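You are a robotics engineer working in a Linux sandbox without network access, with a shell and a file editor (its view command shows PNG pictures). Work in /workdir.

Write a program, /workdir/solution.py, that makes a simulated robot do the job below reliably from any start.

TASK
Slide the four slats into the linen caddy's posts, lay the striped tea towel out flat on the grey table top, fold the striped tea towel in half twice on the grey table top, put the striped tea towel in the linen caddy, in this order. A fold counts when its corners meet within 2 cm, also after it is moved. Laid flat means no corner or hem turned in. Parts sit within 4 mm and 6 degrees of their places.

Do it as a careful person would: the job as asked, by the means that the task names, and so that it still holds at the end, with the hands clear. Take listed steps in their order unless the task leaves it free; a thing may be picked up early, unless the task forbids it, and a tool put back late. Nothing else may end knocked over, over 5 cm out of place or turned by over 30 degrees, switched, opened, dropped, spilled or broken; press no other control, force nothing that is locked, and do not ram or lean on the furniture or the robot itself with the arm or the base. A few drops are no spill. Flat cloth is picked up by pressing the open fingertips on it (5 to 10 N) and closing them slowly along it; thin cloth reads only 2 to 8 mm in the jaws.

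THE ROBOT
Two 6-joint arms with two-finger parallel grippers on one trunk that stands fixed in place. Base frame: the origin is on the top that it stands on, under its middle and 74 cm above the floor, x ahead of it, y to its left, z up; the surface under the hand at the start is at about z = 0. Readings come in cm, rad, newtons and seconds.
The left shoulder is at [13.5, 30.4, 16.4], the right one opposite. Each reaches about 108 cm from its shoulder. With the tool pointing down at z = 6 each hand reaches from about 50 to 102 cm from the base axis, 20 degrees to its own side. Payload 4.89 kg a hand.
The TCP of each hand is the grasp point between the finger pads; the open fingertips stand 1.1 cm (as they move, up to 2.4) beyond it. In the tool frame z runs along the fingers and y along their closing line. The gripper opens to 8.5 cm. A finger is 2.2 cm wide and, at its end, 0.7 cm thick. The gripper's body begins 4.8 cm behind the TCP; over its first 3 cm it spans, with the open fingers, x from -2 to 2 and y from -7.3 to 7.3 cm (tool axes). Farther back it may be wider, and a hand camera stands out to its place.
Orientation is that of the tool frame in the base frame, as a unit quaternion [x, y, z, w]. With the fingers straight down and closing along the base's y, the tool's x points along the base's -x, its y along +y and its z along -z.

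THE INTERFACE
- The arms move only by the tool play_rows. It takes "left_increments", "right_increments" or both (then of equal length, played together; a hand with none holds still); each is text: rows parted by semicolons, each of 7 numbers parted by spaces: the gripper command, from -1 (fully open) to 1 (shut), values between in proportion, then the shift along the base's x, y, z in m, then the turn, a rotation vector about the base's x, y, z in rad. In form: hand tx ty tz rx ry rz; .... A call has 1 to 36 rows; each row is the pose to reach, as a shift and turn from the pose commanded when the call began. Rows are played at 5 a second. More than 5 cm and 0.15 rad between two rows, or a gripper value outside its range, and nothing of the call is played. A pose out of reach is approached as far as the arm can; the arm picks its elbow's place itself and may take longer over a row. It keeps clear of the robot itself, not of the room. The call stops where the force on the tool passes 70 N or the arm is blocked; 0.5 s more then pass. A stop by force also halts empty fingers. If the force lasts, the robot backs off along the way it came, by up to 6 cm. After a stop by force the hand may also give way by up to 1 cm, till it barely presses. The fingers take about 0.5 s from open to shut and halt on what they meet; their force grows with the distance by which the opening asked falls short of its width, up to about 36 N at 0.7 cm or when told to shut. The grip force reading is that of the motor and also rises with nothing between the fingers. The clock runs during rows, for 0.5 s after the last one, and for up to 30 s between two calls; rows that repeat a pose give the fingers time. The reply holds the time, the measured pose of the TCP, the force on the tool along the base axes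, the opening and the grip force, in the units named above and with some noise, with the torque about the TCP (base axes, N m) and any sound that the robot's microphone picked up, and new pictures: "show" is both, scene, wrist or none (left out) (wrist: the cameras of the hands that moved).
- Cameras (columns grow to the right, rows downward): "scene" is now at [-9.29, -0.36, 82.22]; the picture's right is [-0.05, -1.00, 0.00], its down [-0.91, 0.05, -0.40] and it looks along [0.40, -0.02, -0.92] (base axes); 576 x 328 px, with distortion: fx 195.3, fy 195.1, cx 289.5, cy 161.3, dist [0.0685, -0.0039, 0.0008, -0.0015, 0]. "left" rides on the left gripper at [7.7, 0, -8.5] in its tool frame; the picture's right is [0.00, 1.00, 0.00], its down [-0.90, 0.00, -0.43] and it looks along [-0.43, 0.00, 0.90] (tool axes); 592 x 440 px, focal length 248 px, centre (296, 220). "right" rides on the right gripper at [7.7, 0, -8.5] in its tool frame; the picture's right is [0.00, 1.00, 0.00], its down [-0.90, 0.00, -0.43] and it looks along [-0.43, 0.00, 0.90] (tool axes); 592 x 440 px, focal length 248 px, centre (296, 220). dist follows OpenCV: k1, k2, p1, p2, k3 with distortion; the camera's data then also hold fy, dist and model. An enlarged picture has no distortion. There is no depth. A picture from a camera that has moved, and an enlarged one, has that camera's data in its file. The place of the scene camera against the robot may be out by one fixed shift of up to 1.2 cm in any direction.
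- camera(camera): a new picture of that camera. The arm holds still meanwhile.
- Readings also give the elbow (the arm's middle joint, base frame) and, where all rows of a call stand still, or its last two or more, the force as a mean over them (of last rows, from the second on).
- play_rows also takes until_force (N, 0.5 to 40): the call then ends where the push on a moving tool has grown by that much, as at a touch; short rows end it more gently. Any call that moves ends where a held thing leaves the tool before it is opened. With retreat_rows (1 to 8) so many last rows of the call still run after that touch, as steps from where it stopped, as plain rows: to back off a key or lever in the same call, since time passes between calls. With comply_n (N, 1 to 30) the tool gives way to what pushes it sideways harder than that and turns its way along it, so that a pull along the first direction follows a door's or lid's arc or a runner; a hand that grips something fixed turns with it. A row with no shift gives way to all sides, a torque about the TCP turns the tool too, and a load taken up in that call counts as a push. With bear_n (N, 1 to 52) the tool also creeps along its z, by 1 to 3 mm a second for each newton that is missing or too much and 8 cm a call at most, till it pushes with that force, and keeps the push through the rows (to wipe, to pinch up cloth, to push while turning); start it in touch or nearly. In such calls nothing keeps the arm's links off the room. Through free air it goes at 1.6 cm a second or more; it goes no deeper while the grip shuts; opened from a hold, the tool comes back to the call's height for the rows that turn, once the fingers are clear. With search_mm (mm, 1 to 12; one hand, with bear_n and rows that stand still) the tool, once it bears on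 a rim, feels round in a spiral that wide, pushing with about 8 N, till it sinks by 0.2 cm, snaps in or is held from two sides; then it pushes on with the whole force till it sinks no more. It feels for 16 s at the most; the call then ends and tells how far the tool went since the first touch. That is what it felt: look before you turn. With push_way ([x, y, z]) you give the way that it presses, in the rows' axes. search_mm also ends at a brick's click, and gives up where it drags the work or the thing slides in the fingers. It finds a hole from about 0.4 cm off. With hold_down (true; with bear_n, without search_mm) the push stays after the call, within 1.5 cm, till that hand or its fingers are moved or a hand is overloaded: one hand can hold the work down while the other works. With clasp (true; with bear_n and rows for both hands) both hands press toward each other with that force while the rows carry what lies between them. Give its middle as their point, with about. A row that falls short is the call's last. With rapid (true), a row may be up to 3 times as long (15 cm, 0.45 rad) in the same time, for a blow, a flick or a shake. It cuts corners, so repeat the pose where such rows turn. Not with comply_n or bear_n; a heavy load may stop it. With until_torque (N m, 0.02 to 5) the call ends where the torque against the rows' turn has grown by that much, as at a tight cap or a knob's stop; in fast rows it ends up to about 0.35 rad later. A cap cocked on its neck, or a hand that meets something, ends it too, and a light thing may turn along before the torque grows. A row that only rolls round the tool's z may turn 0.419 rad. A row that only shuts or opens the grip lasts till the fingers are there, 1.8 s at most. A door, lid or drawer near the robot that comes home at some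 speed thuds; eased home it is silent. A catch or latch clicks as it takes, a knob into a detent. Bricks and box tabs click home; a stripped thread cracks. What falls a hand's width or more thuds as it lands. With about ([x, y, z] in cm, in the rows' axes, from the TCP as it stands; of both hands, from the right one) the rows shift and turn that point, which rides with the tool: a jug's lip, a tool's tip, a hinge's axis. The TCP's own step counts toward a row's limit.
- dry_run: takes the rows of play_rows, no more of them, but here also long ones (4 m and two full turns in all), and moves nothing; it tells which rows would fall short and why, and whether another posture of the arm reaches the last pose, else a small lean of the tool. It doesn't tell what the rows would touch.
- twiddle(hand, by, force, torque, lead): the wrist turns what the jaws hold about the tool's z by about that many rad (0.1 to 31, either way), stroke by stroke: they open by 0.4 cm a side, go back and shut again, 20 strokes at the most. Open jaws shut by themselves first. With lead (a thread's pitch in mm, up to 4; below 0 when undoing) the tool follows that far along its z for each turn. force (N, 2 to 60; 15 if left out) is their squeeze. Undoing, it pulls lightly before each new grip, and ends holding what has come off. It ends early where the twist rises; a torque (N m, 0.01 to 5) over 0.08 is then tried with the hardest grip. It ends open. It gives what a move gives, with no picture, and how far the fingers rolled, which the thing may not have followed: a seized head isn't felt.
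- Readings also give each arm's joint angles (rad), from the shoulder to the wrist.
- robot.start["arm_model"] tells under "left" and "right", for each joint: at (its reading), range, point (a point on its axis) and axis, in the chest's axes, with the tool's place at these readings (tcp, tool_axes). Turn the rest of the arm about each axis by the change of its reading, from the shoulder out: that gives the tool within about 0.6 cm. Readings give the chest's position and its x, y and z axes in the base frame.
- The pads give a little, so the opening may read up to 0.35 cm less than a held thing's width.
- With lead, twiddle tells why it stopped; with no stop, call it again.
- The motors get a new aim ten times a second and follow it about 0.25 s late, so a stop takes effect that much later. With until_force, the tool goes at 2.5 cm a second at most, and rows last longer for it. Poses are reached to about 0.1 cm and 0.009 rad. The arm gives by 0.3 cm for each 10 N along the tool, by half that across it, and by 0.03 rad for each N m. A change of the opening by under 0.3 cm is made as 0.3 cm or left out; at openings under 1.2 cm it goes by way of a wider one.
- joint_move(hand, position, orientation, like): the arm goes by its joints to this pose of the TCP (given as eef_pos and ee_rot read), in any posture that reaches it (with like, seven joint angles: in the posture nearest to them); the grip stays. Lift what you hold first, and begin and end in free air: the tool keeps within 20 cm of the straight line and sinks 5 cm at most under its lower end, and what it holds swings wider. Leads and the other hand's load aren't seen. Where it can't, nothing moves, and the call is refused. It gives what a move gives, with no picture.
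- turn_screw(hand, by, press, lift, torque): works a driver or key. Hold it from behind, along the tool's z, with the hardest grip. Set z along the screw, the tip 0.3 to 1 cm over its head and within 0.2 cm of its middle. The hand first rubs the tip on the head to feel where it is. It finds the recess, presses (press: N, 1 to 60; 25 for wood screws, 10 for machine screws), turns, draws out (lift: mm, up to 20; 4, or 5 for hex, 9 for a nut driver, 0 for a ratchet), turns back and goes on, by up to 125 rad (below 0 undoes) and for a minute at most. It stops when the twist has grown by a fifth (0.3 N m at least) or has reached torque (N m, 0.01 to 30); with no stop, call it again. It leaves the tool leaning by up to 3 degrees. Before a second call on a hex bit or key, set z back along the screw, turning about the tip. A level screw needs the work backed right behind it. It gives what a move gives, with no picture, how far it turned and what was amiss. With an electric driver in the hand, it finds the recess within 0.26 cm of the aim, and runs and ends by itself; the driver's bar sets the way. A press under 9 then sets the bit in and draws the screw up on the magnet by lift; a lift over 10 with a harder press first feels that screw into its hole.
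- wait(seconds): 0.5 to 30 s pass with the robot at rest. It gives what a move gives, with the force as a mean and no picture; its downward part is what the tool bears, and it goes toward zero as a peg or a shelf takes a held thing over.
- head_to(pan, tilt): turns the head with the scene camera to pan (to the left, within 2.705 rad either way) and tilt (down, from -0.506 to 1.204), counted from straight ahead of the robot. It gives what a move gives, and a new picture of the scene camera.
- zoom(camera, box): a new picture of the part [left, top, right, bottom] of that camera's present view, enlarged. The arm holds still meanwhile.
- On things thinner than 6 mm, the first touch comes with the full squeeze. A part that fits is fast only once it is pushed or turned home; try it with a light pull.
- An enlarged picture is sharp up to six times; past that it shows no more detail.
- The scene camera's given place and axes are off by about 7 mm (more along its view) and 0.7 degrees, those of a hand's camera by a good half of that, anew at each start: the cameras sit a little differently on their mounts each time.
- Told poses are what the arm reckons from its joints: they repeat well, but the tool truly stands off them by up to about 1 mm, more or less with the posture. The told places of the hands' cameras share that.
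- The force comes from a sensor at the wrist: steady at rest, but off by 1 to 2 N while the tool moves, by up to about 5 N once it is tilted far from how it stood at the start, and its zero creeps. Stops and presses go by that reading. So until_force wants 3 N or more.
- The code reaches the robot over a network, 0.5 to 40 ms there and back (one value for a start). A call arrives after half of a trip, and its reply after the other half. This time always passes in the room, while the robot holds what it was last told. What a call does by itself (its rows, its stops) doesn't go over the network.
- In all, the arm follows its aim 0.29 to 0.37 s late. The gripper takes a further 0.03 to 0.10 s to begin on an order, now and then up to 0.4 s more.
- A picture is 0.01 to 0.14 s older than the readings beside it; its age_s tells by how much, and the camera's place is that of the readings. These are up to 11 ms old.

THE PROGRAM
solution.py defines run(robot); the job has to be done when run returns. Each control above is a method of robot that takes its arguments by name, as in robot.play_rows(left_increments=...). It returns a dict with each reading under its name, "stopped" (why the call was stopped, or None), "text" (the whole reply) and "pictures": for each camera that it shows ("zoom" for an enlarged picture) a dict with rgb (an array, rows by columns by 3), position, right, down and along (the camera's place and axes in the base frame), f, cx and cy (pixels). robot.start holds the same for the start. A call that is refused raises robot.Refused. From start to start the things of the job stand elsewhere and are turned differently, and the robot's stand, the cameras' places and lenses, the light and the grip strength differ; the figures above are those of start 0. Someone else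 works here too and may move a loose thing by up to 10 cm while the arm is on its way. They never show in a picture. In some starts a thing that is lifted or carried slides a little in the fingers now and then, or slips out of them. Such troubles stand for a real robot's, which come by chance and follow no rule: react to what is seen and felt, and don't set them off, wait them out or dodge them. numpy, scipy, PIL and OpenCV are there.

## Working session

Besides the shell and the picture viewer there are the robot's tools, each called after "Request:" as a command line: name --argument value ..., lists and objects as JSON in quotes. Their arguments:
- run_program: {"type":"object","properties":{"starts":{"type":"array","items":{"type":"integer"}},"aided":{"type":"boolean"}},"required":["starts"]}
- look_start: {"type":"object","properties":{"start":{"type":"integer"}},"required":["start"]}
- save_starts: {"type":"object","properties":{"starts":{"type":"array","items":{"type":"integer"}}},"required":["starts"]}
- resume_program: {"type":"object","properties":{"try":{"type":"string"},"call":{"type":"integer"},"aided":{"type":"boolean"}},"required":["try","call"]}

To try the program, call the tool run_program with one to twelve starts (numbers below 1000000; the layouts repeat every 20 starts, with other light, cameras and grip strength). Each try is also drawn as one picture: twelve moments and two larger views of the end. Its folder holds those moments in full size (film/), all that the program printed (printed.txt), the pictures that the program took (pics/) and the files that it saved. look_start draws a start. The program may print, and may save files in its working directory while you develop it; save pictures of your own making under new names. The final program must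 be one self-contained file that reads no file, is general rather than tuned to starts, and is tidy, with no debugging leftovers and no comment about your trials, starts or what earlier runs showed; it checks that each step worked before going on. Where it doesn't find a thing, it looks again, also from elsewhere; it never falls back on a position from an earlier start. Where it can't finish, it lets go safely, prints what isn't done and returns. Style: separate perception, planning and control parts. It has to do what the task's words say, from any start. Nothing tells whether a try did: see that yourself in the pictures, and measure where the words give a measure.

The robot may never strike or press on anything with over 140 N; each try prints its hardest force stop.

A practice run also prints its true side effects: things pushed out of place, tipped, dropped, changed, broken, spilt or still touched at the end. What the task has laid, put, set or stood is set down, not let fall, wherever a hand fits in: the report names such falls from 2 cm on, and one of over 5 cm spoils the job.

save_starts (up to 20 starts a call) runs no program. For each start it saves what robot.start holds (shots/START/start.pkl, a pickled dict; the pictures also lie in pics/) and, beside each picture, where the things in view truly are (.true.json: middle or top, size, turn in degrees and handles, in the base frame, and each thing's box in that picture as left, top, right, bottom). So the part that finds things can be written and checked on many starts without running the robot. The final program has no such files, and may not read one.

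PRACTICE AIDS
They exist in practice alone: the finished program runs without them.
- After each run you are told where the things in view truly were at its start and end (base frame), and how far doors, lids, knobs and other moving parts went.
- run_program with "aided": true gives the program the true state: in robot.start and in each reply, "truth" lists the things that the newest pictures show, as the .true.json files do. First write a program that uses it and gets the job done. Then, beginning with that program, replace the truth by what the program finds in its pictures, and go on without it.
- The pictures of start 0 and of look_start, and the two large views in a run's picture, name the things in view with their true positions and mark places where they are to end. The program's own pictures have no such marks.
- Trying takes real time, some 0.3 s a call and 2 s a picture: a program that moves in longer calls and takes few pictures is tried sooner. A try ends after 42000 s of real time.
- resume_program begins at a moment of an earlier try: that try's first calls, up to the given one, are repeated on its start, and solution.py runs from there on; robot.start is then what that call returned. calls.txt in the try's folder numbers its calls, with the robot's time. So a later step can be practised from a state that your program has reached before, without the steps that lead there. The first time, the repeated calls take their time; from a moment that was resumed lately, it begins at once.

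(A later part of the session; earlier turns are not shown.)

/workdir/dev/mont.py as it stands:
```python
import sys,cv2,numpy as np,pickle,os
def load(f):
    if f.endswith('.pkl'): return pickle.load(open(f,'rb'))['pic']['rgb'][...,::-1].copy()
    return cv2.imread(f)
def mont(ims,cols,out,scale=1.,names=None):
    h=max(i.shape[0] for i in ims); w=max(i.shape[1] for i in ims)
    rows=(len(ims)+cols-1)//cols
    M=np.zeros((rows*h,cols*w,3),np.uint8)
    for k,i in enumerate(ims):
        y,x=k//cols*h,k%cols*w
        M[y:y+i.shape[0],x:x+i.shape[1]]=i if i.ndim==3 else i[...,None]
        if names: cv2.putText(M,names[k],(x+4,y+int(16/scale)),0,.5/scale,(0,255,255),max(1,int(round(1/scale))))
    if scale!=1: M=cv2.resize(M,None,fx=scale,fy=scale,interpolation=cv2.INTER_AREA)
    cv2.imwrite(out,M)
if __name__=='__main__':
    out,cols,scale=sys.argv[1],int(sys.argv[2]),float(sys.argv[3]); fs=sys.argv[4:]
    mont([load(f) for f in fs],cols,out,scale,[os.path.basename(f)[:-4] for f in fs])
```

```bash
cd /workdir; ls; ls src dev runs; wc -l src/* dev/*; cat src/00_head.py src/10_geometry.py src/20_view.py
```

```text
dev
pics
runs
shots
solution.py
src
start0
v
dev:
base0.py
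e1.py
e2.py
e3.py
e4.py
e5.py
e6.py
e7.py
lib.py
mont.py
t1.py
t2.py
t3.py

runs:
002_start0
003_start0
004_start1
005_start1
006_start1
007_start1
008_start1
009_start0
009_start13
009_start2
009_start3
009_start4
009_start5
009_start7
009_start9

src:
00_head.py
10_geometry.py
20_view.py
30_rigid.py
   41 src/00_head.py
  100 src/10_geometry.py
   63 src/20_view.py
  195 src/30_rigid.py
  121 dev/base0.py
   16 dev/e1.py
   13 dev/e2.py
   25 dev/e3.py
   24 dev/e4.py
   21 dev/e5.py
   18 dev/e6.py
   16 dev/e7.py
   11 dev/lib.py
   17 dev/mont.py
   13 dev/t1.py
   17 dev/t2.py
   26 dev/t3.py
  737 total
"""Build the linen caddy, then spread, fold and stow the tea towel.

Lengths are in cm and angles in rad, in the robot's base frame, unless a name says otherwise.
The file has five parts: geometry, perception, planning, control and the job itself.
"""
import itertools
from dataclasses import dataclass, replace

import cv2
import numpy as np
from scipy import ndimage
from scipy.optimize import least_squares
from scipy.spatial.transform import Rotation

LEFT, RIGHT = "left", "right"
HANDS = (LEFT, RIGHT)
UP = np.array([0.0, 0.0, 1.0])

# The gripper and its camera, in the tool frame.
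FULL_OPENING = 8.5
FINGERTIP = 2.45
CAMERA_PLACE = np.array([7.7, 0.0, -8.5])
CAMERA_AXES = np.array([[0.0, 1.0, 0.0], [-0.9028, 0.0, -0.43], [-0.43, 0.0, 0.9028]])
CLEAR_SIGHT = np.array([-0.15, 0.0, 0.9887])

# The caddy (x along its long side) and its slats.
CADDY_HALF = np.array([14.75, 11.75])
CADDY_FLOOR = 0.8
POST_TOP = 6.4
POST_PLACE = np.array([13.85, 10.85])
POST_HALF = 0.78
SLOT_HALF = 0.38
SLOT_DEPTH = 1.0
LONG_SLAT, SHORT_SLAT = 25.9, 19.9
SLAT_HEIGHT = 5.0
SLAT_THICKNESS = 0.6
SLAT_TOP = CADDY_FLOOR + SLAT_HEIGHT
EDGE_RADIUS = 0.12

# The towel; its stripes run along the long hems.
TOWEL_LONG, TOWEL_SHORT = 45.0, 30.0


# ======================================================================================
# Geometry
# ======================================================================================

def unit(vector):
    vector = np.asarray(vector, float)
    return vector / np.maximum(np.linalg.norm(vector, axis=-1, keepdims=True), 1e-9)


def distance(a, b):
    return float(np.linalg.norm(np.subtract(a, b)))


def heading(vector):
    return float(np.arctan2(vector[1], vector[0]))


def direction(angle):
    return np.array([np.cos(angle), np.sin(angle)])


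def left_of(vector):
    return np.array([-vector[1], vector[0]])


def at_height(xy, z=0.0):
    return np.array([xy[0], xy[1], z], float)


def wrap(angle, period=2 * np.pi):
    return (angle + period / 2) % period - period / 2


def spin(angle):
    return Rotation.from_rotvec(angle * UP)


def block(middle, half, top):
    """The eight corners of an upright block that stands on the table."""
    signs = itertools.product((-1, 1), (-1, 1), (0, 1))
    return np.array([[middle[0] + a * half[0], middle[1] + b * half[1], c * top] for a, b, c in signs])


@dataclass(frozen=True)
class Pose:
    place: np.ndarray
    turn: Rotation

    @property
    def yaw(self):
        return heading(self.turn.apply([1.0, 0.0, 0.0]))

    def outward(self, points):
        """From this frame to the base frame."""
        return self.turn.apply(points) + self.place

    def inward(self, points):
        """From the base frame to this frame."""
        return self.turn.inv().apply(np.asarray(points) - self.place)

    def shifted(self, shift):
        return Pose(self.place + shift, self.turn)

    def nudged(self, change):
        """Moved by a shift and a rotation vector, both in its own axes."""
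        return Pose(self.outward(change[:3]), self.turn * Rotation.from_rotvec(change[3:]))

    def inverse(self):
        return Pose(self.inward(np.zeros(3)), self.turn.inv())

    def __mul__(self, other):
        return Pose(self.outward(other.place), self.turn * other.turn)


@dataclass(frozen=True)
class Grid:
    """A map of the table from above: rows run along x and columns along y."""
    low: tuple
    high: tuple
    cell: float

    @property
    def shape(self):
        return tuple(int(round((b - a) / self.cell)) for a, b in zip(self.low, self.high))

    def places(self, cells):
        return np.add(self.low, np.asarray(cells, float) * self.cell)

    def cells(self, places):
        return (np.asarray(places, float)[..., :2] - self.low) / self.cell

    def points(self, z):
        flat = self.places(np.moveaxis(np.indices(self.shape), 0, -1))
        return np.dstack([flat, np.full(self.shape, z)])

    def sample(self, image, places):
        cells = np.moveaxis(self.cells(places), -1, 0)
        return ndimage.map_coordinates(image.astype(np.float32), cells, order=1)


# ======================================================================================
# Perception: pictures
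# ======================================================================================

@dataclass(frozen=True)
class View:
    """A picture without distortion; the camera's x is its right, y its down, z its view."""
    rgb: np.ndarray
    camera: Pose
    focal: float
    centre: np.ndarray

    @staticmethod
    def of(picture):
        axes = np.array([picture["right"], picture["down"], picture["along"]], float)
        camera = Pose(np.array(picture["position"], float), Rotation.from_matrix(axes.T))
        centre = np.array([picture["cx"], picture["cy"]], float) - 0.5
        return View(np.asarray(picture["rgb"]), camera, float(picture["f"]), centre)

    @property
    def size(self):
        return np.array(self.rgb.shape[1::-1])

    def remounted(self, correction):
        return replace(self, camera=self.camera.nudged(correction))

    def pixels(self, points):
        points = np.asarray(points, float)
        local = self.camera.inward(points.reshape(-1, 3)).reshape(points.shape)
        return self.centre + self.focal * local[..., :2] / np.maximum(local[..., 2:], 0.1)

    def shows(self, pixels, margin=0):
        return np.all((pixels >= margin) & (pixels <= self.size - 1 - margin), axis=-1)

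    def colours(self, pixels):
        return cv2.remap(self.rgb.astype(np.float32), pixels.astype(np.float32), None,
                         cv2.INTER_LINEAR, borderMode=cv2.BORDER_REPLICATE)

    def from_above(self, grid, z):
        """The picture laid on a level plane, and the cells that it covers."""
        pixels = self.pixels(grid.points(z))
        return self.colours(pixels), self.shows(pixels)


LIGHTNESS, WARMTH, GREENNESS = range(3)


def tones(rgb):
    """Lightness, warmth (red over blue) and greenness, on a logarithmic scale."""
    red, green, blue = np.moveaxis(np.log(rgb + 12.0), -1, 0)
    return np.stack([(red + green + blue) / 3, red - blue, green - (0.7 * red + 0.3 * blue)], -1)


def tones_against_table(rgb, seen):
    """Tones of a map, counted from those of the table, which is its commonest greyish colour."""
    tone = tones(cv2.GaussianBlur(rgb, (0, 0), 0.7))
    samples = tone[seen]
    counts, bins = np.histogram(samples[:, WARMTH], np.arange(-0.4, 0.25, 0.02))
    warmth = bins[np.argmax(ndimage.uniform_filter1d(counts, 3))] + 0.01
    table = samples[np.abs(samples[:, WARMTH] - warmth) < 0.06]
    return tone - np.median(table if len(table) else samples, axis=0)
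```

```bash
cd /workdir; cat src/30_rigid.py; cat dev/base0.py; cat dev/lib.py
```

```text
# ======================================================================================
# Perception: the caddy and the slats
# ======================================================================================

TONE_STEP = {WARMTH: 0.35, GREENNESS: 0.08}


def caddy_blocks():
    """The caddy as blocks (low corner, high corner): its floor, and four slotted posts."""
    blocks = [[[*-CADDY_HALF, 0.0], [*CADDY_HALF, CADDY_FLOOR]]]
    inner, deep = -POST_HALF, -POST_HALF - SLOT_DEPTH
    post = np.array([[[inner, inner], [POST_HALF, POST_HALF]],
                     [[deep, SLOT_HALF], [inner, POST_HALF]], [[deep, inner], [inner, -SLOT_HALF]],
                     [[SLOT_HALF, deep], [POST_HALF, inner]], [[inner, deep], [-SLOT_HALF, inner]]])
    for signs in itertools.product((-1, 1), repeat=2):
        for low, high in np.sort((post + POST_PLACE) * signs, axis=1):
            blocks.append([[*low, CADDY_FLOOR], [*high, POST_TOP]])
    return np.array(blocks)


@dataclass(frozen=True)
class Body:
    """A rigid thing that is made of blocks, with the tone that tells it from its background."""
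    blocks: np.ndarray
    pose: Pose
    tone: int

    def at(self, pose):
        return replace(self, pose=pose)

    def corners(self):
        low, high = self.blocks[:, 0].min(0), self.blocks[:, 1].max(0)
        return self.pose.outward(list(itertools.product(*zip(low, high))))

    def crosses(self, starts, ends):
        """Which of these stretches pass through the body."""
        starts = self.pose.inward(starts)[:, None]
        ways = self.pose.inward(ends).reshape(-1, 1, 3) - starts
        ways = np.where(np.abs(ways) < 1e-9, 1e-9, ways)
        a, b = (self.blocks[:, 0] - starts) / ways, (self.blocks[:, 1] - starts) / ways
        enter, leave = np.minimum(a, b).max(-1), np.maximum(a, b).min(-1)
        return np.any((enter < leave) & (leave > 0) & (enter < 1), axis=1)


def caddy_body(pose):
    return Body(caddy_blocks(), pose, WARMTH)


def slat_body(length, pose):
    """A slat; its frame lies at the middle of its top edge, with x along it."""
    half = np.array([length, SLAT_THICKNESS]) / 2
    return Body(np.array([[[*-half, -SLAT_HEIGHT], [*half, 0.0]]]), pose, GREENNESS)


def slat_length(slat):
    return float(2 * slat.blocks[0, 1, 0])


def outline(body, eye, others, clear):
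    """Points of the outline, with tangents and normals, that have so much clear space behind them."""
    local_eye = body.pose.inward(eye)
    points, tangents, normals = [], [], []
    for (low, high), axis, a, b in itertools.product(body.blocks, range(3), (-1, 1), (-1, 1)):
        tangent, first, second = np.roll(np.eye(3), -axis, axis=0)
        faces = a * first + b * second
        middle = (low + high) / 2 + faces * ((high - low) / 2 - EDGE_RADIUS)
        sight = local_eye - middle
        if (a * first @ sight > 0) == (b * second @ sight > 0):
            continue
        normal = unit(np.cross(tangent, sight))
        normal *= np.sign(normal @ faces)
        reach = max((high - low)[axis] / 2 - 0.22, 0.0)
        count = int(np.ceil(6 * np.sqrt(reach))) + 1
        for along in np.linspace(-reach, reach, count):
            points.append(middle + along * tangent + EDGE_RADIUS * normal)
            tangents.append(tangent)
            normals.append(normal)
    points, tangents, normals = np.array(points), np.array(tangents), np.array(normals)
    beside = body.pose.outward(points + 0.12 * normals)
    onward = unit(beside - eye)
    free = beside[:, 2] > 0.3
    for thing in (body, *others):
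        free &= ~thing.crosses(beside + onward * (clear if thing.tone == body.tone else 0.0), eye)
    return points[free], tangents[free], normals[free]


@dataclass(frozen=True)
class EdgeMatches:
    """Points of a body's outline, and where a picture shows the edge that belongs to each."""
    view: View
    points: np.ndarray
    tangents: np.ndarray
    pixels: np.ndarray
    across: np.ndarray
    expected: int

    def errors(self, pose, correction=None):
        view = self.view if correction is None else self.view.remounted(correction)
        return np.sum((view.pixels(pose.outward(self.points)) - self.pixels) * self.across, axis=1)

    def agreement(self, pose, within=1.3):
        return float(np.sum(np.abs(self.errors(pose)) < within)) / max(self.expected, 12)


def match_edges(view, body, reach, others=(), by_tone=False):
    """Look within so many pixels of the outline for the end of the body's tone, or for any edge."""
    points, tangents, normals = outline(body, view.camera.place, others, 20.0 if by_tone else 0.5)
    pixels = view.pixels(body.pose.outward(points))
    along = unit(view.pixels(body.pose.outward(points + 0.1 * tangents)) - pixels)
    across = along[:, ::-1] * [1, -1]
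    outside = view.pixels(body.pose.outward(points + 0.1 * normals)) - pixels
    across *= np.sign(np.sum(across * outside, axis=1, keepdims=True))
    steps = np.arange(-reach - 2, reach + 2.1, 0.5)
    line = pixels[:, None] + steps[:, None] * across[:, None]
    profile = np.mean([view.colours(line + k * along[:, None]) for k in (-1.5, 0, 1.5)], axis=0)
    if by_tone:
        tone = tones(profile)[..., body.tone] / TONE_STEP[body.tone]
        tone = np.minimum(tone, tone.min(axis=1, keepdims=True) + 1.0)
        strength = -ndimage.gaussian_filter1d(tone, 2.0, axis=1, order=1) / 0.04
    else:
        strength = np.linalg.norm(ndimage.gaussian_filter1d(profile, 1.2, axis=1, order=1), axis=2) / 2.5
    inner = strength[:, 1:-1]
    peaks = np.where((inner > strength[:, :-2]) & (inner >= strength[:, 2:]), inner, 0.0)
    scores = peaks * np.exp(-0.5 * (steps[1:-1] / reach) ** 2) * (np.abs(steps[1:-1]) <= reach)
    rows, best = np.arange(len(points)), np.argmax(scores, axis=1) + 1
    before, top, after = (strength[rows, best + k] for k in (-1, 0, 1))
    offsets = steps[best] + 0.25 * (after - before) / np.maximum(2 * top - before - after, 1e-6)
    shown = view.shows(pixels, reach + 3)
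    found = shown & (scores.max(axis=1) > 1.0)
    pixels = pixels + offsets[:, None] * across
    return EdgeMatches(view, points[found], tangents[found], pixels[found], across[found], int(shown.sum()))


ON_TABLE = np.array([3.0, 3.0, 1e-4, 1e-5, 1e-5, 0.3])
ANY_WAY = np.array([3.0, 3.0, 0.5, 0.005, 0.005, 0.3])


def fit_body(view, body, freedom, others=(), reach=12):
    """Move a body, as far as its six freedoms suggest, until its outline lies on the picture's edges."""
    first = body.pose
    change = np.zeros(6)
    for reach, by_tone in ((reach, True), (5, True), (2.5, False), (2, False)):
        matches = match_edges(view, body, reach, others, by_tone)

        def errors(guess):
            return np.r_[matches.errors(first.nudged(guess * freedom)), 0.5 * guess]

        if len(matches.points) >= 12:
            change = least_squares(errors, change, loss="cauchy", f_scale=reach / 4).x
        body = body.at(first.nudged(change * freedom))
    return body, matches


def calibrate(sightings, caddy):
    """The correction of a hand camera's mount that makes its views of the caddy agree."""
    spread = np.array([0.4, 0.4, 0.4, 0.007, 0.007, 0.007])

    def placed(guess):
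        return caddy.pose.nudged([guess[6], guess[7], 0.0, 0.0, 0.0, guess[8] * 0.05])

    def errors(guess):
        seen = [m.errors(placed(guess), guess[:6] * spread) + guess[9] for m in sightings]
        return np.concatenate([*seen, 0.5 * guess[:6]])

    guess = least_squares(errors, np.zeros(10), loss="soft_l1").x
    guess = least_squares(errors, guess, loss="cauchy", f_scale=0.6).x
    return guess[:6] * spread, caddy.at(placed(guess)), float(np.median(np.abs(errors(guess))))


def oblong(half, angle, cell, size):
    """A mask of a turned rectangle in the middle of a square of cells."""
    offsets = (np.moveaxis(np.indices((size, size)), 0, -1) - size // 2) * cell
    along = direction(angle)
    return (np.abs(offsets @ along) < half[0]) & (np.abs(offsets @ left_of(along)) < half[1])


def spot_caddy(view):
    """Find the caddy roughly, as a wooden rectangle with table all round it."""
    grid = Grid((0.0, -60.0), (90.0, 70.0), 0.5)
    rgb, seen = view.from_above(grid, CADDY_FLOOR)
    wood = np.clip((tones_against_table(rgb, seen)[..., WARMTH] - 0.1) / 0.2, 0, 1)
    wood = np.where(seen, wood, 0.3).astype(np.float32)
    best_score, best = 0.55, None
    for angle in np.radians(np.arange(-90, 90, 1.5)):
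        inside, whole = (oblong(CADDY_HALF + rim, angle, grid.cell, 91) for rim in (0.0, 1.7))
        band = inside & ~oblong(CADDY_HALF - 2.0, angle, grid.cell, 91)
        around = whole & ~inside
        pattern = 0.5 * (inside / inside.sum() + band / band.sum()) - around / around.sum()
        scores = cv2.filter2D(wood, -1, pattern.astype(np.float32))
        cell = np.unravel_index(np.argmax(scores), scores.shape)
        if scores[cell] > best_score:
            best_score, best = scores[cell], Pose(at_height(grid.places(cell)), spin(angle))
    return best and caddy_body(best)
import numpy as np, cv2, pickle, time, os, sys
from scipy.spatial.transform import Rotation as Rot
DOWN = Rot.from_quat([0,1,0,0])
def ori(yaw=0., pitch=0., roll=0.):
    return Rot.from_euler('z',yaw,degrees=True)*Rot.from_euler('y',pitch,degrees=True)*Rot.from_euler('x',roll,degrees=True)*DOWN
class Rig:
    def __init__(s, robot):
        s.r=robot; s.last=robot.start
        s.p={h:np.array(s.last[h+'_eef_pos'],float) for h in('left','right')}
        s.R={h:Rot.from_quat(s.last[h+'_ee_rot']) for h in('left','right')}
        s.g={h:(1. if s.last[h+'_opening']<1 else float(np.clip(1-2*s.last[h+'_opening']/8.5,-1,1))) for h in('left','right')}
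        s.n=0
    def sync(s,h):
        s.p[h]=np.array(s.last[h+'_eef_pos'],float); s.R[h]=Rot.from_quat(s.last[h+'_ee_rot'])
    def move(s, step=4., turn=0.14, hold=0, **kw):
        T={h:kw.pop(h) for h in('left','right') if h in kw}
        n=1
        for h,t in T.items():
            p,R,g=(list(t)+[None,None])[:3]
            p=s.p[h] if p is None else np.array(p,float); R=s.R[h] if R is None else R; g=s.g[h] if g is None else g
            T[h]=(s.p[h].copy(),s.R[h],p-s.p[h],(R*s.R[h].inv()).as_rotvec(),s.g[h],g)
            n=max(n,int(np.ceil(np.linalg.norm(T[h][2])/step)),int(np.ceil(np.linalg.norm(T[h][3])/turn)))
        n=max(n,kw.pop('n',1))
        fr=[(i+1)/n for i in range(n)]+[1.]*hold
        for k in range(0,len(fr),36):
            a={}
            for h,(p0,R0,dp,rv,g0,g) in T.items():
                rows=[]
                for f in fr[k:k+36]:
                    p=p0+f*dp; R=Rot.from_rotvec(f*rv)*R0
                    rows.append(' '.join('%.5f'%v for v in [g0+(g-g0)*f,*((p-s.p[h])/100),*(R*s.R[h].inv()).as_rotvec()]))
                a[h+'_increments']=';'.join(rows); s.p[h]=p; s.R[h]=R; s.g[h]=g
            s.last=s.r.play_rows(**a,**kw)
            if s.last['stopped'] or 'bear_n' in kw:
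                print('STOP',s.last['stopped'])
                for h in T: s.sync(h)
                break
        for h in T: print('t=%.1f'%s.last['clock'],h,'cmd',s.p[h].round(2),'is',s.last[h+'_eef_pos'],'F',s.last[h+'_wrist_force'],'op',s.last[h+'_opening'],s.last[h+'_grip_force'])
        return s.last
    def snap(s,cam,box=None,name=None):
        r=s.r.camera(camera=cam) if box is None else s.r.zoom(camera=cam,box=[int(b) for b in box])
        pic=r['pictures'][cam if box is None else 'zoom']
        s.n+=1
        pickle.dump(dict(pic=pic,reply={k:v for k,v in r.items() if k!='pictures'},last={k:v for k,v in s.last.items() if k!='pictures'},cam=cam,box=box),open('snap_%s.pkl'%(name or '%03d'%s.n),'wb'))
        s.truth=r.get('truth')
        return pic
def proj(pic,P):
    d=np.asarray(P,float)-pic['position']
    return np.stack([pic['cx']+pic['f']*(d@pic['right'])/(d@pic['along']),pic['cy']+pic['f']*(d@pic['down'])/(d@pic['along'])],-1)
def gcmd(w): return 1-2*w/8.5
def towel(g,box=(200,60,420,190)):
    g.snap('scene',box)
    for t in g.truth or []:
        if 'towel' in t['name']:
            print('TOWEL',g.n,{k:v for k,v in t.items() if k in('top_z','own_corners','lies_open')}); return np.array(t['own_corners'])
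def pinch(g,h,xy,yaw,w=4.,f=7.,R=None,n=10,snap=True,z0=7,pre=0):
    R=ori(yaw) if R is None else R
    g.move(**{h:([xy[0],xy[1],z0],R,gcmd(w))})
    g.move(**{h:([xy[0],xy[1],3.1],R)},step=2)
    g.move(**{h:([xy[0],xy[1],0.5],R)},step=.3,until_force=4)
    if snap: g.snap(h)
    if pre: g.move(**{h:(None,)},n=pre,bear_n=f)
    g.move(**{h:(None,None,1.)},n=n,bear_n=f)
    if snap: g.snap(h)
    return g.last[h+'_opening']>0.05
def dry(g,h,p,R):
    row=' '.join('%.4f'%v for v in [g.g[h],*((np.array(p)-g.p[h])/100),*(R*g.R[h].inv()).as_rotvec()])
    r=g.r.dry_run(**{h+'_increments':row}); print('DRY',h,p,(R*DOWN.inv()).as_euler('ZYX',degrees=True).round(),r['text'][:330].replace('\n',' | '))
def both(g,d,**k): return g.move(left=(g.p['left']+d,),right=(g.p['right']+d,),**k)
def unit(v): v=np.asarray(v,float); return v/np.linalg.norm(v)
def ang(v): return np.degrees(np.arctan2(v[1],v[0]))
def play(g,paths,**kw):
    """paths: hand -> list of (p,R,grip)"""
    n=len(next(iter(paths.values())))
    for k in range(0,n,36):
        a={}
        for h,P in paths.items():
            a[h+'_increments']=';'.join(' '.join('%.5f'%v for v in [gg,*((np.array(p)-g.p[h])/100),*(R*g.R[h].inv()).as_rotvec()]) for p,R,gg in P[k:k+36])
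            p,R,gg=P[k:k+36][-1]; g.p[h]=np.array(p,float); g.R[h]=R; g.g[h]=gg
        g.last=g.r.play_rows(**a,**kw)
        if g.last['stopped'] or 'bear_n' in kw:
            print('STOP',g.last['stopped'])
            for h in paths: g.sync(h)
            break
    for h in paths: print('t=%.1f'%g.last['clock'],h,'cmd',g.p[h].round(2),'is',g.last[h+'_eef_pos'],'F',g.last[h+'_wrist_force'],'op',g.last[h+'_opening'],g.last[h+'_grip_force'])
TIP=2.45
def tcp(tip,R): return np.asarray(tip,float)-TIP*R.apply([0,0,1])
def lean(d,deg):
    """top of the gripper leans toward horizontal direction d"""
    return Rot.from_rotvec(np.radians(deg)*np.array([-d[1],d[0],0]))
def pinch2(g,S,Y,w=3.5,dz=.22,n=6,snap=True,z0=7,zs=3.1):
    g.move(**{h:([*S[h],z0],ori(Y[h]),gcmd(w)) for h in S})
    g.move(**{h:([*S[h],zs],) for h in S},step=2)
    for h in S: g.move(**{h:([*S[h],1.],)},step=.3,until_force=4)
    P={h:[(g.p[h]+[0,0,-dz],g.R[h],gcmd(w))]+[(g.p[h]+[0,0,-dz+.06*(k+1)/n+.02*(k%2)],g.R[h],gcmd(w*(1-(k+1)/n))) for k in range(n)] for h in S}
    play(g,P)
    if snap:
        for h in S: g.snap(h)
def fold(g,S,T,Y,n,H,zend=.7,L=0,N=18,w=2.5):
    P={h:[] for h in S}
    for h in S:
        for s in np.linspace(0,1,N+1)[1:]:
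            xy=S[h]+(T[h]-S[h])*(1-np.cos(np.pi*s))/2; z=.2+H*np.sin(np.pi*s)**1.5+zend*s
            R=lean(n,L*s)*ori(Y[h]); P[h].append((tcp([*xy,z],R),R,1))
    play(g,{h:P[h][:N//2] for h in P}); towel(g)
    for h in S: g.snap(h)
    play(g,{h:P[h][N//2:] for h in P}); towel(g)
    g.move(**{h:(None,None,gcmd(w)) for h in S})
    for h in S: g.snap(h)
    play(g,{h:[(g.p[h]+[*(n*a),b],g.R[h],g.g[h]) for a,b in((.5,.3),(2,.4),(3.5,.4),(5,.4),(6,1),(6,4))] for h in S})
def campose(g,h):
    R=Rot.from_quat(g.last[h+'_ee_rot'])
    return dict(position=np.array(g.last[h+'_eef_pos'])+R.apply([7.7,0,-8.5]),right=R.apply([0,1,0]),down=R.apply([-.9028,0,-.43]),along=R.apply([-.43,0,.9028]),f=g.r.start['pictures'][h]['f'],cx=296,cy=220)
def zoomon(g,h,P,name=None,pic=None):
    uv=proj(pic or campose(g,h),P); W,H=(576,328) if h=='scene' else (592,440)
    a=np.clip(uv.min(0)-6,0,[W,H]); b=np.clip(uv.max(0)+6,0,[W,H])
    return g.snap(h,[*a,*b],name)
def boxpts(c,sx,sy,z=6.4): return np.array([[c[0]+a*sx/2,c[1]+b*sy/2,k] for a in(-1,1) for b in(-1,1) for k in(0,z)])
def viewpose(target,yaw,pitch,dist,roll=0):
    R=ori(yaw,pitch,roll); d=R.apply([-np.sin(.15),0,np.cos(.15)])
    return np.array(target)-dist*d-R.apply([7.7,0,-8.5]),R
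import glob,pickle,json,sys,time,os
for _f in sorted(glob.glob('/workdir/src/*.py')): exec(compile(open(_f).read(),_f,'exec'),globals())
from mont import mont
np.set_printoptions(precision=3,suppress=True,linewidth=170)
def snap(run,name): return View.of(pickle.load(open(f'/workdir/runs/{run}/snap_{name}.pkl','rb'))['pic'])
def truth0(s): return json.load(open(f'/workdir/shots/{s%20}/pics/000_scene.true.json'))['things']
def drawm(m,pose,s=2):
    im=cv2.resize(m.view.rgb[...,::-1],None,fx=s,fy=s,interpolation=cv2.INTER_CUBIC); e=m.errors(pose)
    for p,q,x in zip(m.view.pixels(pose.outward(m.points)),m.pixels,e):
        cv2.circle(im,tuple(np.round((p+.5)*s-.5).astype(int).tolist()),1,(255,0,0) if abs(x)<1 else (0,0,255),-1)
    return im
```

```bash
cd /workdir; cat dev/t1.py dev/e7.py dev/mont.py; cat dev/t2.py
```

```text
from lib import *
ims=[]
for s in (0,2,3,4,5,7,9,13):
    run=f'009_start{s}'; T=truth0(s)[0]; t=time.time()
    c=spot_caddy(snap(run,'scene1')); print(s,'true',T['centre'][:2],T['yaw']-90,'scene',c.pose.place[:2],np.degrees(c.pose.yaw).round(1),round(time.time()-t,2))
    for names in (('L0','L1','L2'),('R0','R1','R2')):
        ms=[];ag=[];t=time.time()
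        for n in names:
            v=snap(run,n); c=spot_caddy(v); b,m=fit_body(v,c,ANY_WAY); ms.append(m); ag.append((round(m.agreement(b.pose),2),round(float(np.median(abs(m.errors(b.pose)))),2)))
            if s==5 and n in('L0','R2'): ims.append(drawm(m,b.pose))
        cor,cd,err=calibrate(ms,c)
        print('   ',ag,cor[:3],np.degrees(cor[3:]),cd.pose.place[:2],np.degrees(cd.pose.yaw).round(2),round(err,2),round(time.time()-t,1))
mont(ims,2,'/workdir/v/a.png',.75)
def run(robot):
    g=Rig(robot); t0=time.time(); print('T0',t0)
    T={t['name']:t for t in robot.start['truth'] if 'centre' in t}
    c=np.array(T['linen caddy']['centre']); k=np.array(T['slat rack']['centre']); w=np.array(T['striped tea towel']['centre'])
    g.move(left=([58,30,36],ori(0)),right=([58,-12,36],ori(0)))
    sc=g.snap('scene',None,'scene0'); zoomon(g,'scene',boxpts([45,-8],56,120),'scene1',sc)
    B=boxpts(c,33,27)
    g.move(left=viewpose(c,0,0,42),right=viewpose(w+[0,-12,0],0,8,46)); zoomon(g,'left',B,'L0'); zoomon(g,'right',boxpts(w+[0,-5,0],44,60,0),'W0');zoomon(g,'right',boxpts(w,28,26,0),'W1')
    g.move(left=viewpose(c,-90,-12,38)); zoomon(g,'left',B,'L1')
    g.move(left=viewpose(c,-150,-12,40)); zoomon(g,'left',B,'L2')
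    g.move(left=viewpose(k,-90,8,24)); zoomon(g,'left',boxpts(k,31,16),'K0')
    g.move(left=viewpose(k,0,8,38)); zoomon(g,'left',boxpts(k,31,16),'K1')
    g.move(left=([45,42,25],ori(0)),right=viewpose(c,0,0,42)); zoomon(g,'right',B,'R0')
    g.move(right=viewpose(c,140,-12,40)); zoomon(g,'right',B,'R1')
    g.move(right=viewpose(c+[0,0,3],60,-40,44)); zoomon(g,'right',boxpts(c,33,27,13),'R2')
    print('T1',time.time())
import sys,cv2,numpy as np,pickle,os
def load(f):
    if f.endswith('.pkl'): return pickle.load(open(f,'rb'))['pic']['rgb'][...,::-1].copy()
    return cv2.imread(f)
def mont(ims,cols,out,scale=1.,names=None):
    h=max(i.shape[0] for i in ims); w=max(i.shape[1] for i in ims)
    rows=(len(ims)+cols-1)//cols
    M=np.zeros((rows*h,cols*w,3),np.uint8)
    for k,i in enumerate(ims):
        y,x=k//cols*h,k%cols*w
        M[y:y+i.shape[0],x:x+i.shape[1]]=i if i.ndim==3 else i[...,None]
        if names: cv2.putText(M,names[k],(x+4,y+int(16/scale)),0,.5/scale,(0,255,255),max(1,int(round(1/scale))))
    if scale!=1: M=cv2.resize(M,None,fx=scale,fy=scale,interpolation=cv2.INTER_AREA)
    cv2.imwrite(out,M)
if __name__=='__main__':
    out,cols,scale=sys.argv[1],int(sys.argv[2]),float(sys.argv[3]); fs=sys.argv[4:]
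    mont([load(f) for f in fs],cols,out,scale,[os.path.basename(f)[:-4] for f in fs])
from lib import *
ims=[]
for s,n in((3,'L0'),(3,'L1')):
    v=snap(f'009_start{s}',n); c=spot_caddy(v); b,m=fit_body(v,c,ANY_WAY); ims.append(drawm(m,b.pose,3))
    print(b.pose.place,b.pose.turn.as_rotvec())
    for k in itertools.product((-1,1),repeat=2):
        u,w=(v.pixels(b.pose.outward([*(POST_PLACE*k),4]))*3).astype(int); u=max(u,160);w=max(w,160); ims.append(ims[-1-(len(ims)-1)%5][w-160:w+160,u-160:u+160])
mont([i for k,i in enumerate(ims) if k%5],4,'/workdir/v/a.png',1)
for s in (0,2,3,4,5,7,9,13):
  o=[]
  for n in('scene1','L0','L1','L2','R0','R1','R2'):
    d=pickle.load(open(f'/workdir/runs/009_start{s}/snap_{n}.pkl','rb')); t=tones(d['pic']['rgb'].astype(np.float32))[...,1]
    o.append((d['pic']['age_s'],*np.percentile(t,[15,85]).round(2).tolist()))
  print(s,np.array(o).round(2).tolist())
v=snap('002_start0','006'); g=Grid((33.5,22.5),(38,27),.008); im,_=v.from_above(g,6.4)
M=cv2.getRotationMatrix2D((281,281),-7,1); im=cv2.warpAffine(im,M,im.shape[1::-1])
cv2.imwrite('/workdir/v/b.png',im[...,::-1])
```

```bash
cd /workdir; sed -i 's/POST_PLACE = np.array(\[13.85, 10.85\])/POST_PLACE = np.array([13.97, 10.97])/; s/EDGE_RADIUS = 0.12/EDGE_RADIUS = 0.03/; s/SLOT_HALF = 0.38/SLOT_HALF = 0.37/' src/00_head.py; cd dev; python3 t1.py; python3 -c "
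import json
print(json.dumps(json.load(open('/workdir/shots/3/pics/000_scene.true.json')))[:3000])"
```

```text
0 true [49.2, 16.6] 7.0 scene [50.  16.5] 9.0 0.52
    [(0.97, 0.18), (0.94, 0.22), (0.93, 0.24)] [-0.089 -0.05   0.239] [ 0.417 -0.253  0.287] [49.218 16.631] 6.53 0.26 2.0
    [(0.95, 0.18), (0.92, 0.23), (0.83, 0.28)] [-0.069 -0.181 -0.505] [-0.202 -0.06  -0.083] [49.059 16.588] 7.18 0.26 1.8
2 true [46.8, 7.6] 0.0 scene [44.5  5.5] 0.0 0.52
    [(0.92, 0.14), (0.94, 0.15), (0.98, 0.24)] [ 0.238  0.033 -0.316] [0.089 0.149 0.418] [46.853  7.557] 0.06 0.21 1.6
    [(0.92, 0.17), (0.97, 0.2), (0.89, 0.19)] [-0.019  0.111 -0.421] [ 0.034 -0.062 -0.035] [46.908  7.64 ] 0.52 0.24 1.8
3 true [46.7, 8.1] -1.0 scene [47.5  7.5] -1.5 0.36
    [(0.96, 0.19), (0.95, 0.24), (0.92, 0.18)] [-0.152 -0.32   0.505] [-0.016  0.154 -0.077] [46.74   8.127] -0.82 0.28 1.4
    [(0.97, 0.23), (0.95, 0.23), (0.88, 0.24)] [0.409 0.217 0.21 ] [ 0.364  0.227 -0.204] [46.695  8.128] -1.04 0.31 1.9
4 true [54.1, 16.8] 3.0 scene [53.5 17. ] 3.0 0.43
    [(0.91, 0.16), (0.93, 0.25), (0.98, 0.21)] [0.369 0.341 0.534] [ 0.065 -0.798  1.174] [54.132 16.786] 1.27 0.25 1.5
    [(0.93, 0.15), (0.96, 0.17), (0.94, 0.16)] [-0.145  0.056  0.022] [ 0.427 -0.244  0.163] [54.121 16.906] 2.56 0.23 2.2
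5 true [45.5, 7.5] 0.0 scene [45.   8.5] -1.5 0.6
    [(0.94, 0.15), (0.94, 0.17), (0.99, 0.21)] [ 0.515  0.053 -0.775] [ 0.502 -0.416  0.42 ] [45.635  7.529] -0.78 0.21 2.0
    [(0.93, 0.19), (0.94, 0.21), (0.91, 0.2)] [-0.105  0.024  0.199] [-0.154  0.05  -0.228] [45.606  7.526] -0.21 0.25 1.4
7 true [40.5, 7.5] 0.0 scene [39.5  7.5] 1.5 0.37
    [(0.92, 0.24), (0.9, 0.29), (1.0, 0.3)] [ 0.323  0.254 -0.394] [-0.524  0.48  -0.24 ] [40.452  7.454] 0.33 0.29 1.4
    [(0.94, 0.13), (0.98, 0.15), (0.92, 0.18)] [-0.385  0.275  0.312] [-0.235  0.069 -0.671] [40.421  7.584] -0.14 0.16 1.5
9 true [40.5, 7.5] 0.0 scene [41.5  7.5] 3.0 0.38
    [(0.91, 0.17), (0.95, 0.23), (0.95, 0.19)] [-0.103  0.396 -0.082] [ 0.497  0.136 -0.881] [40.594  7.415] 1.0 0.22 1.4
    [(0.88, 0.22), (0.94, 0.24), (0.91, 0.28)] [-0.083 -0.29  -0.007] [ 0.202 -0.129  0.304] [40.483  7.64 ] -0.23 0.33 1.8
13 true [49.4, 6.6] -1.0 scene [49.5  6. ] -1.5 0.38
    [(0.94, 0.19), (0.92, 0.21), (0.97, 0.26)] [ 0.301  0.22  -0.705] [-0.403 -0.345  1.192] [49.486  6.595] -2.08 0.25 2.1
    [(0.96, 0.14), (0.94, 0.14), (0.94, 0.2)] [ 0.417 -0.178  0.272] [ 0.156 -0.681 -0.148] [49.344  6.555] -0.74 0.23 2.1
{"time_s": 0.0, "things": [{"name": "linen caddy", "centre": [46.7, 8.1, 3.2], "size": [23.5, 29.5, 6.4], "yaw": 89.0, "tilt": 0, "foot_top_z": [0.0, 6.4], "box": [224, 81, 282, 149]}, {"name": "long green slat", "centre": [48.4, 23.8, 3.3], "size": [25.9, 0.6, 5.0], "yaw": -178.0, "tilt": 0, "foot_top_z": [0.8, 5.8], "box": [214, 88, 221, 142]}, {"name": "short green slat", "centre": [48.3, 27.2, 3.3], "size": [19.9, 0.6, 5.0], "yaw": -178.0, "tilt": 0, "foot_top_z": [0.8, 5.8], "box": [206, 94, 213, 137]}, {"name": "short green slat", "centre": [48.2, 30.6, 3.3], "size": [19.9, 0.6, 5.0], "yaw": -178.0, "tilt":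 0, "foot_top_z": [0.8, 5.8], "box": [199, 94, 205, 138]}, {"name": "long green slat", "centre": [48.1, 34.0, 3.3], "size": [25.9, 0.6, 5.0], "yaw": -178.0, "tilt": 0, "foot_top_z": [0.8, 5.8], "box": [190, 90, 197, 145]}, {"name": "striped tea towel", "centre": [44.3, -27.4, 2.1], "corners": [[35.5, -34.8, 1.7], [53.1, -34.0, 0.1], [48.0, -17.8, 1.2], [35.9, -20.3, 0.1]], "top_z": 6.2, "own_corners": [[32.4, -29.8, 0.1], [35.9, -20.3, 0.1], [41.0, -20.1, 0.1], [53.1, -34.0, 0.1]], "lies_open": 0.21, "box": [306, 87, 353, 134]}, {"name": "grey table top", "top": [27.0, -11.0, 0.0], "size": [118.9, 79.0], "yaw": 90.0}, {"name": "linen caddy", "top": [46.7, 8.1, 0.8], "size": [20.9, 26.9], "yaw": 89.0}, {"name": "slat rack", "centre": [48.2, 28.9, 1.1], "size": [12.5, 28.0, 2.2], "yaw": 92.0, "tilt": 0, "foot_top_z": [0.0, 2.2], "box": [193, 93, 224, 149]}]}
```

```bash
cd /workdir; python3 dev/mont.py v/b.png 3 0.8 runs/009_start3/snap_{scene1,L0,L1,K0,K1,R2}.pkl
```

```text
(no output)
```

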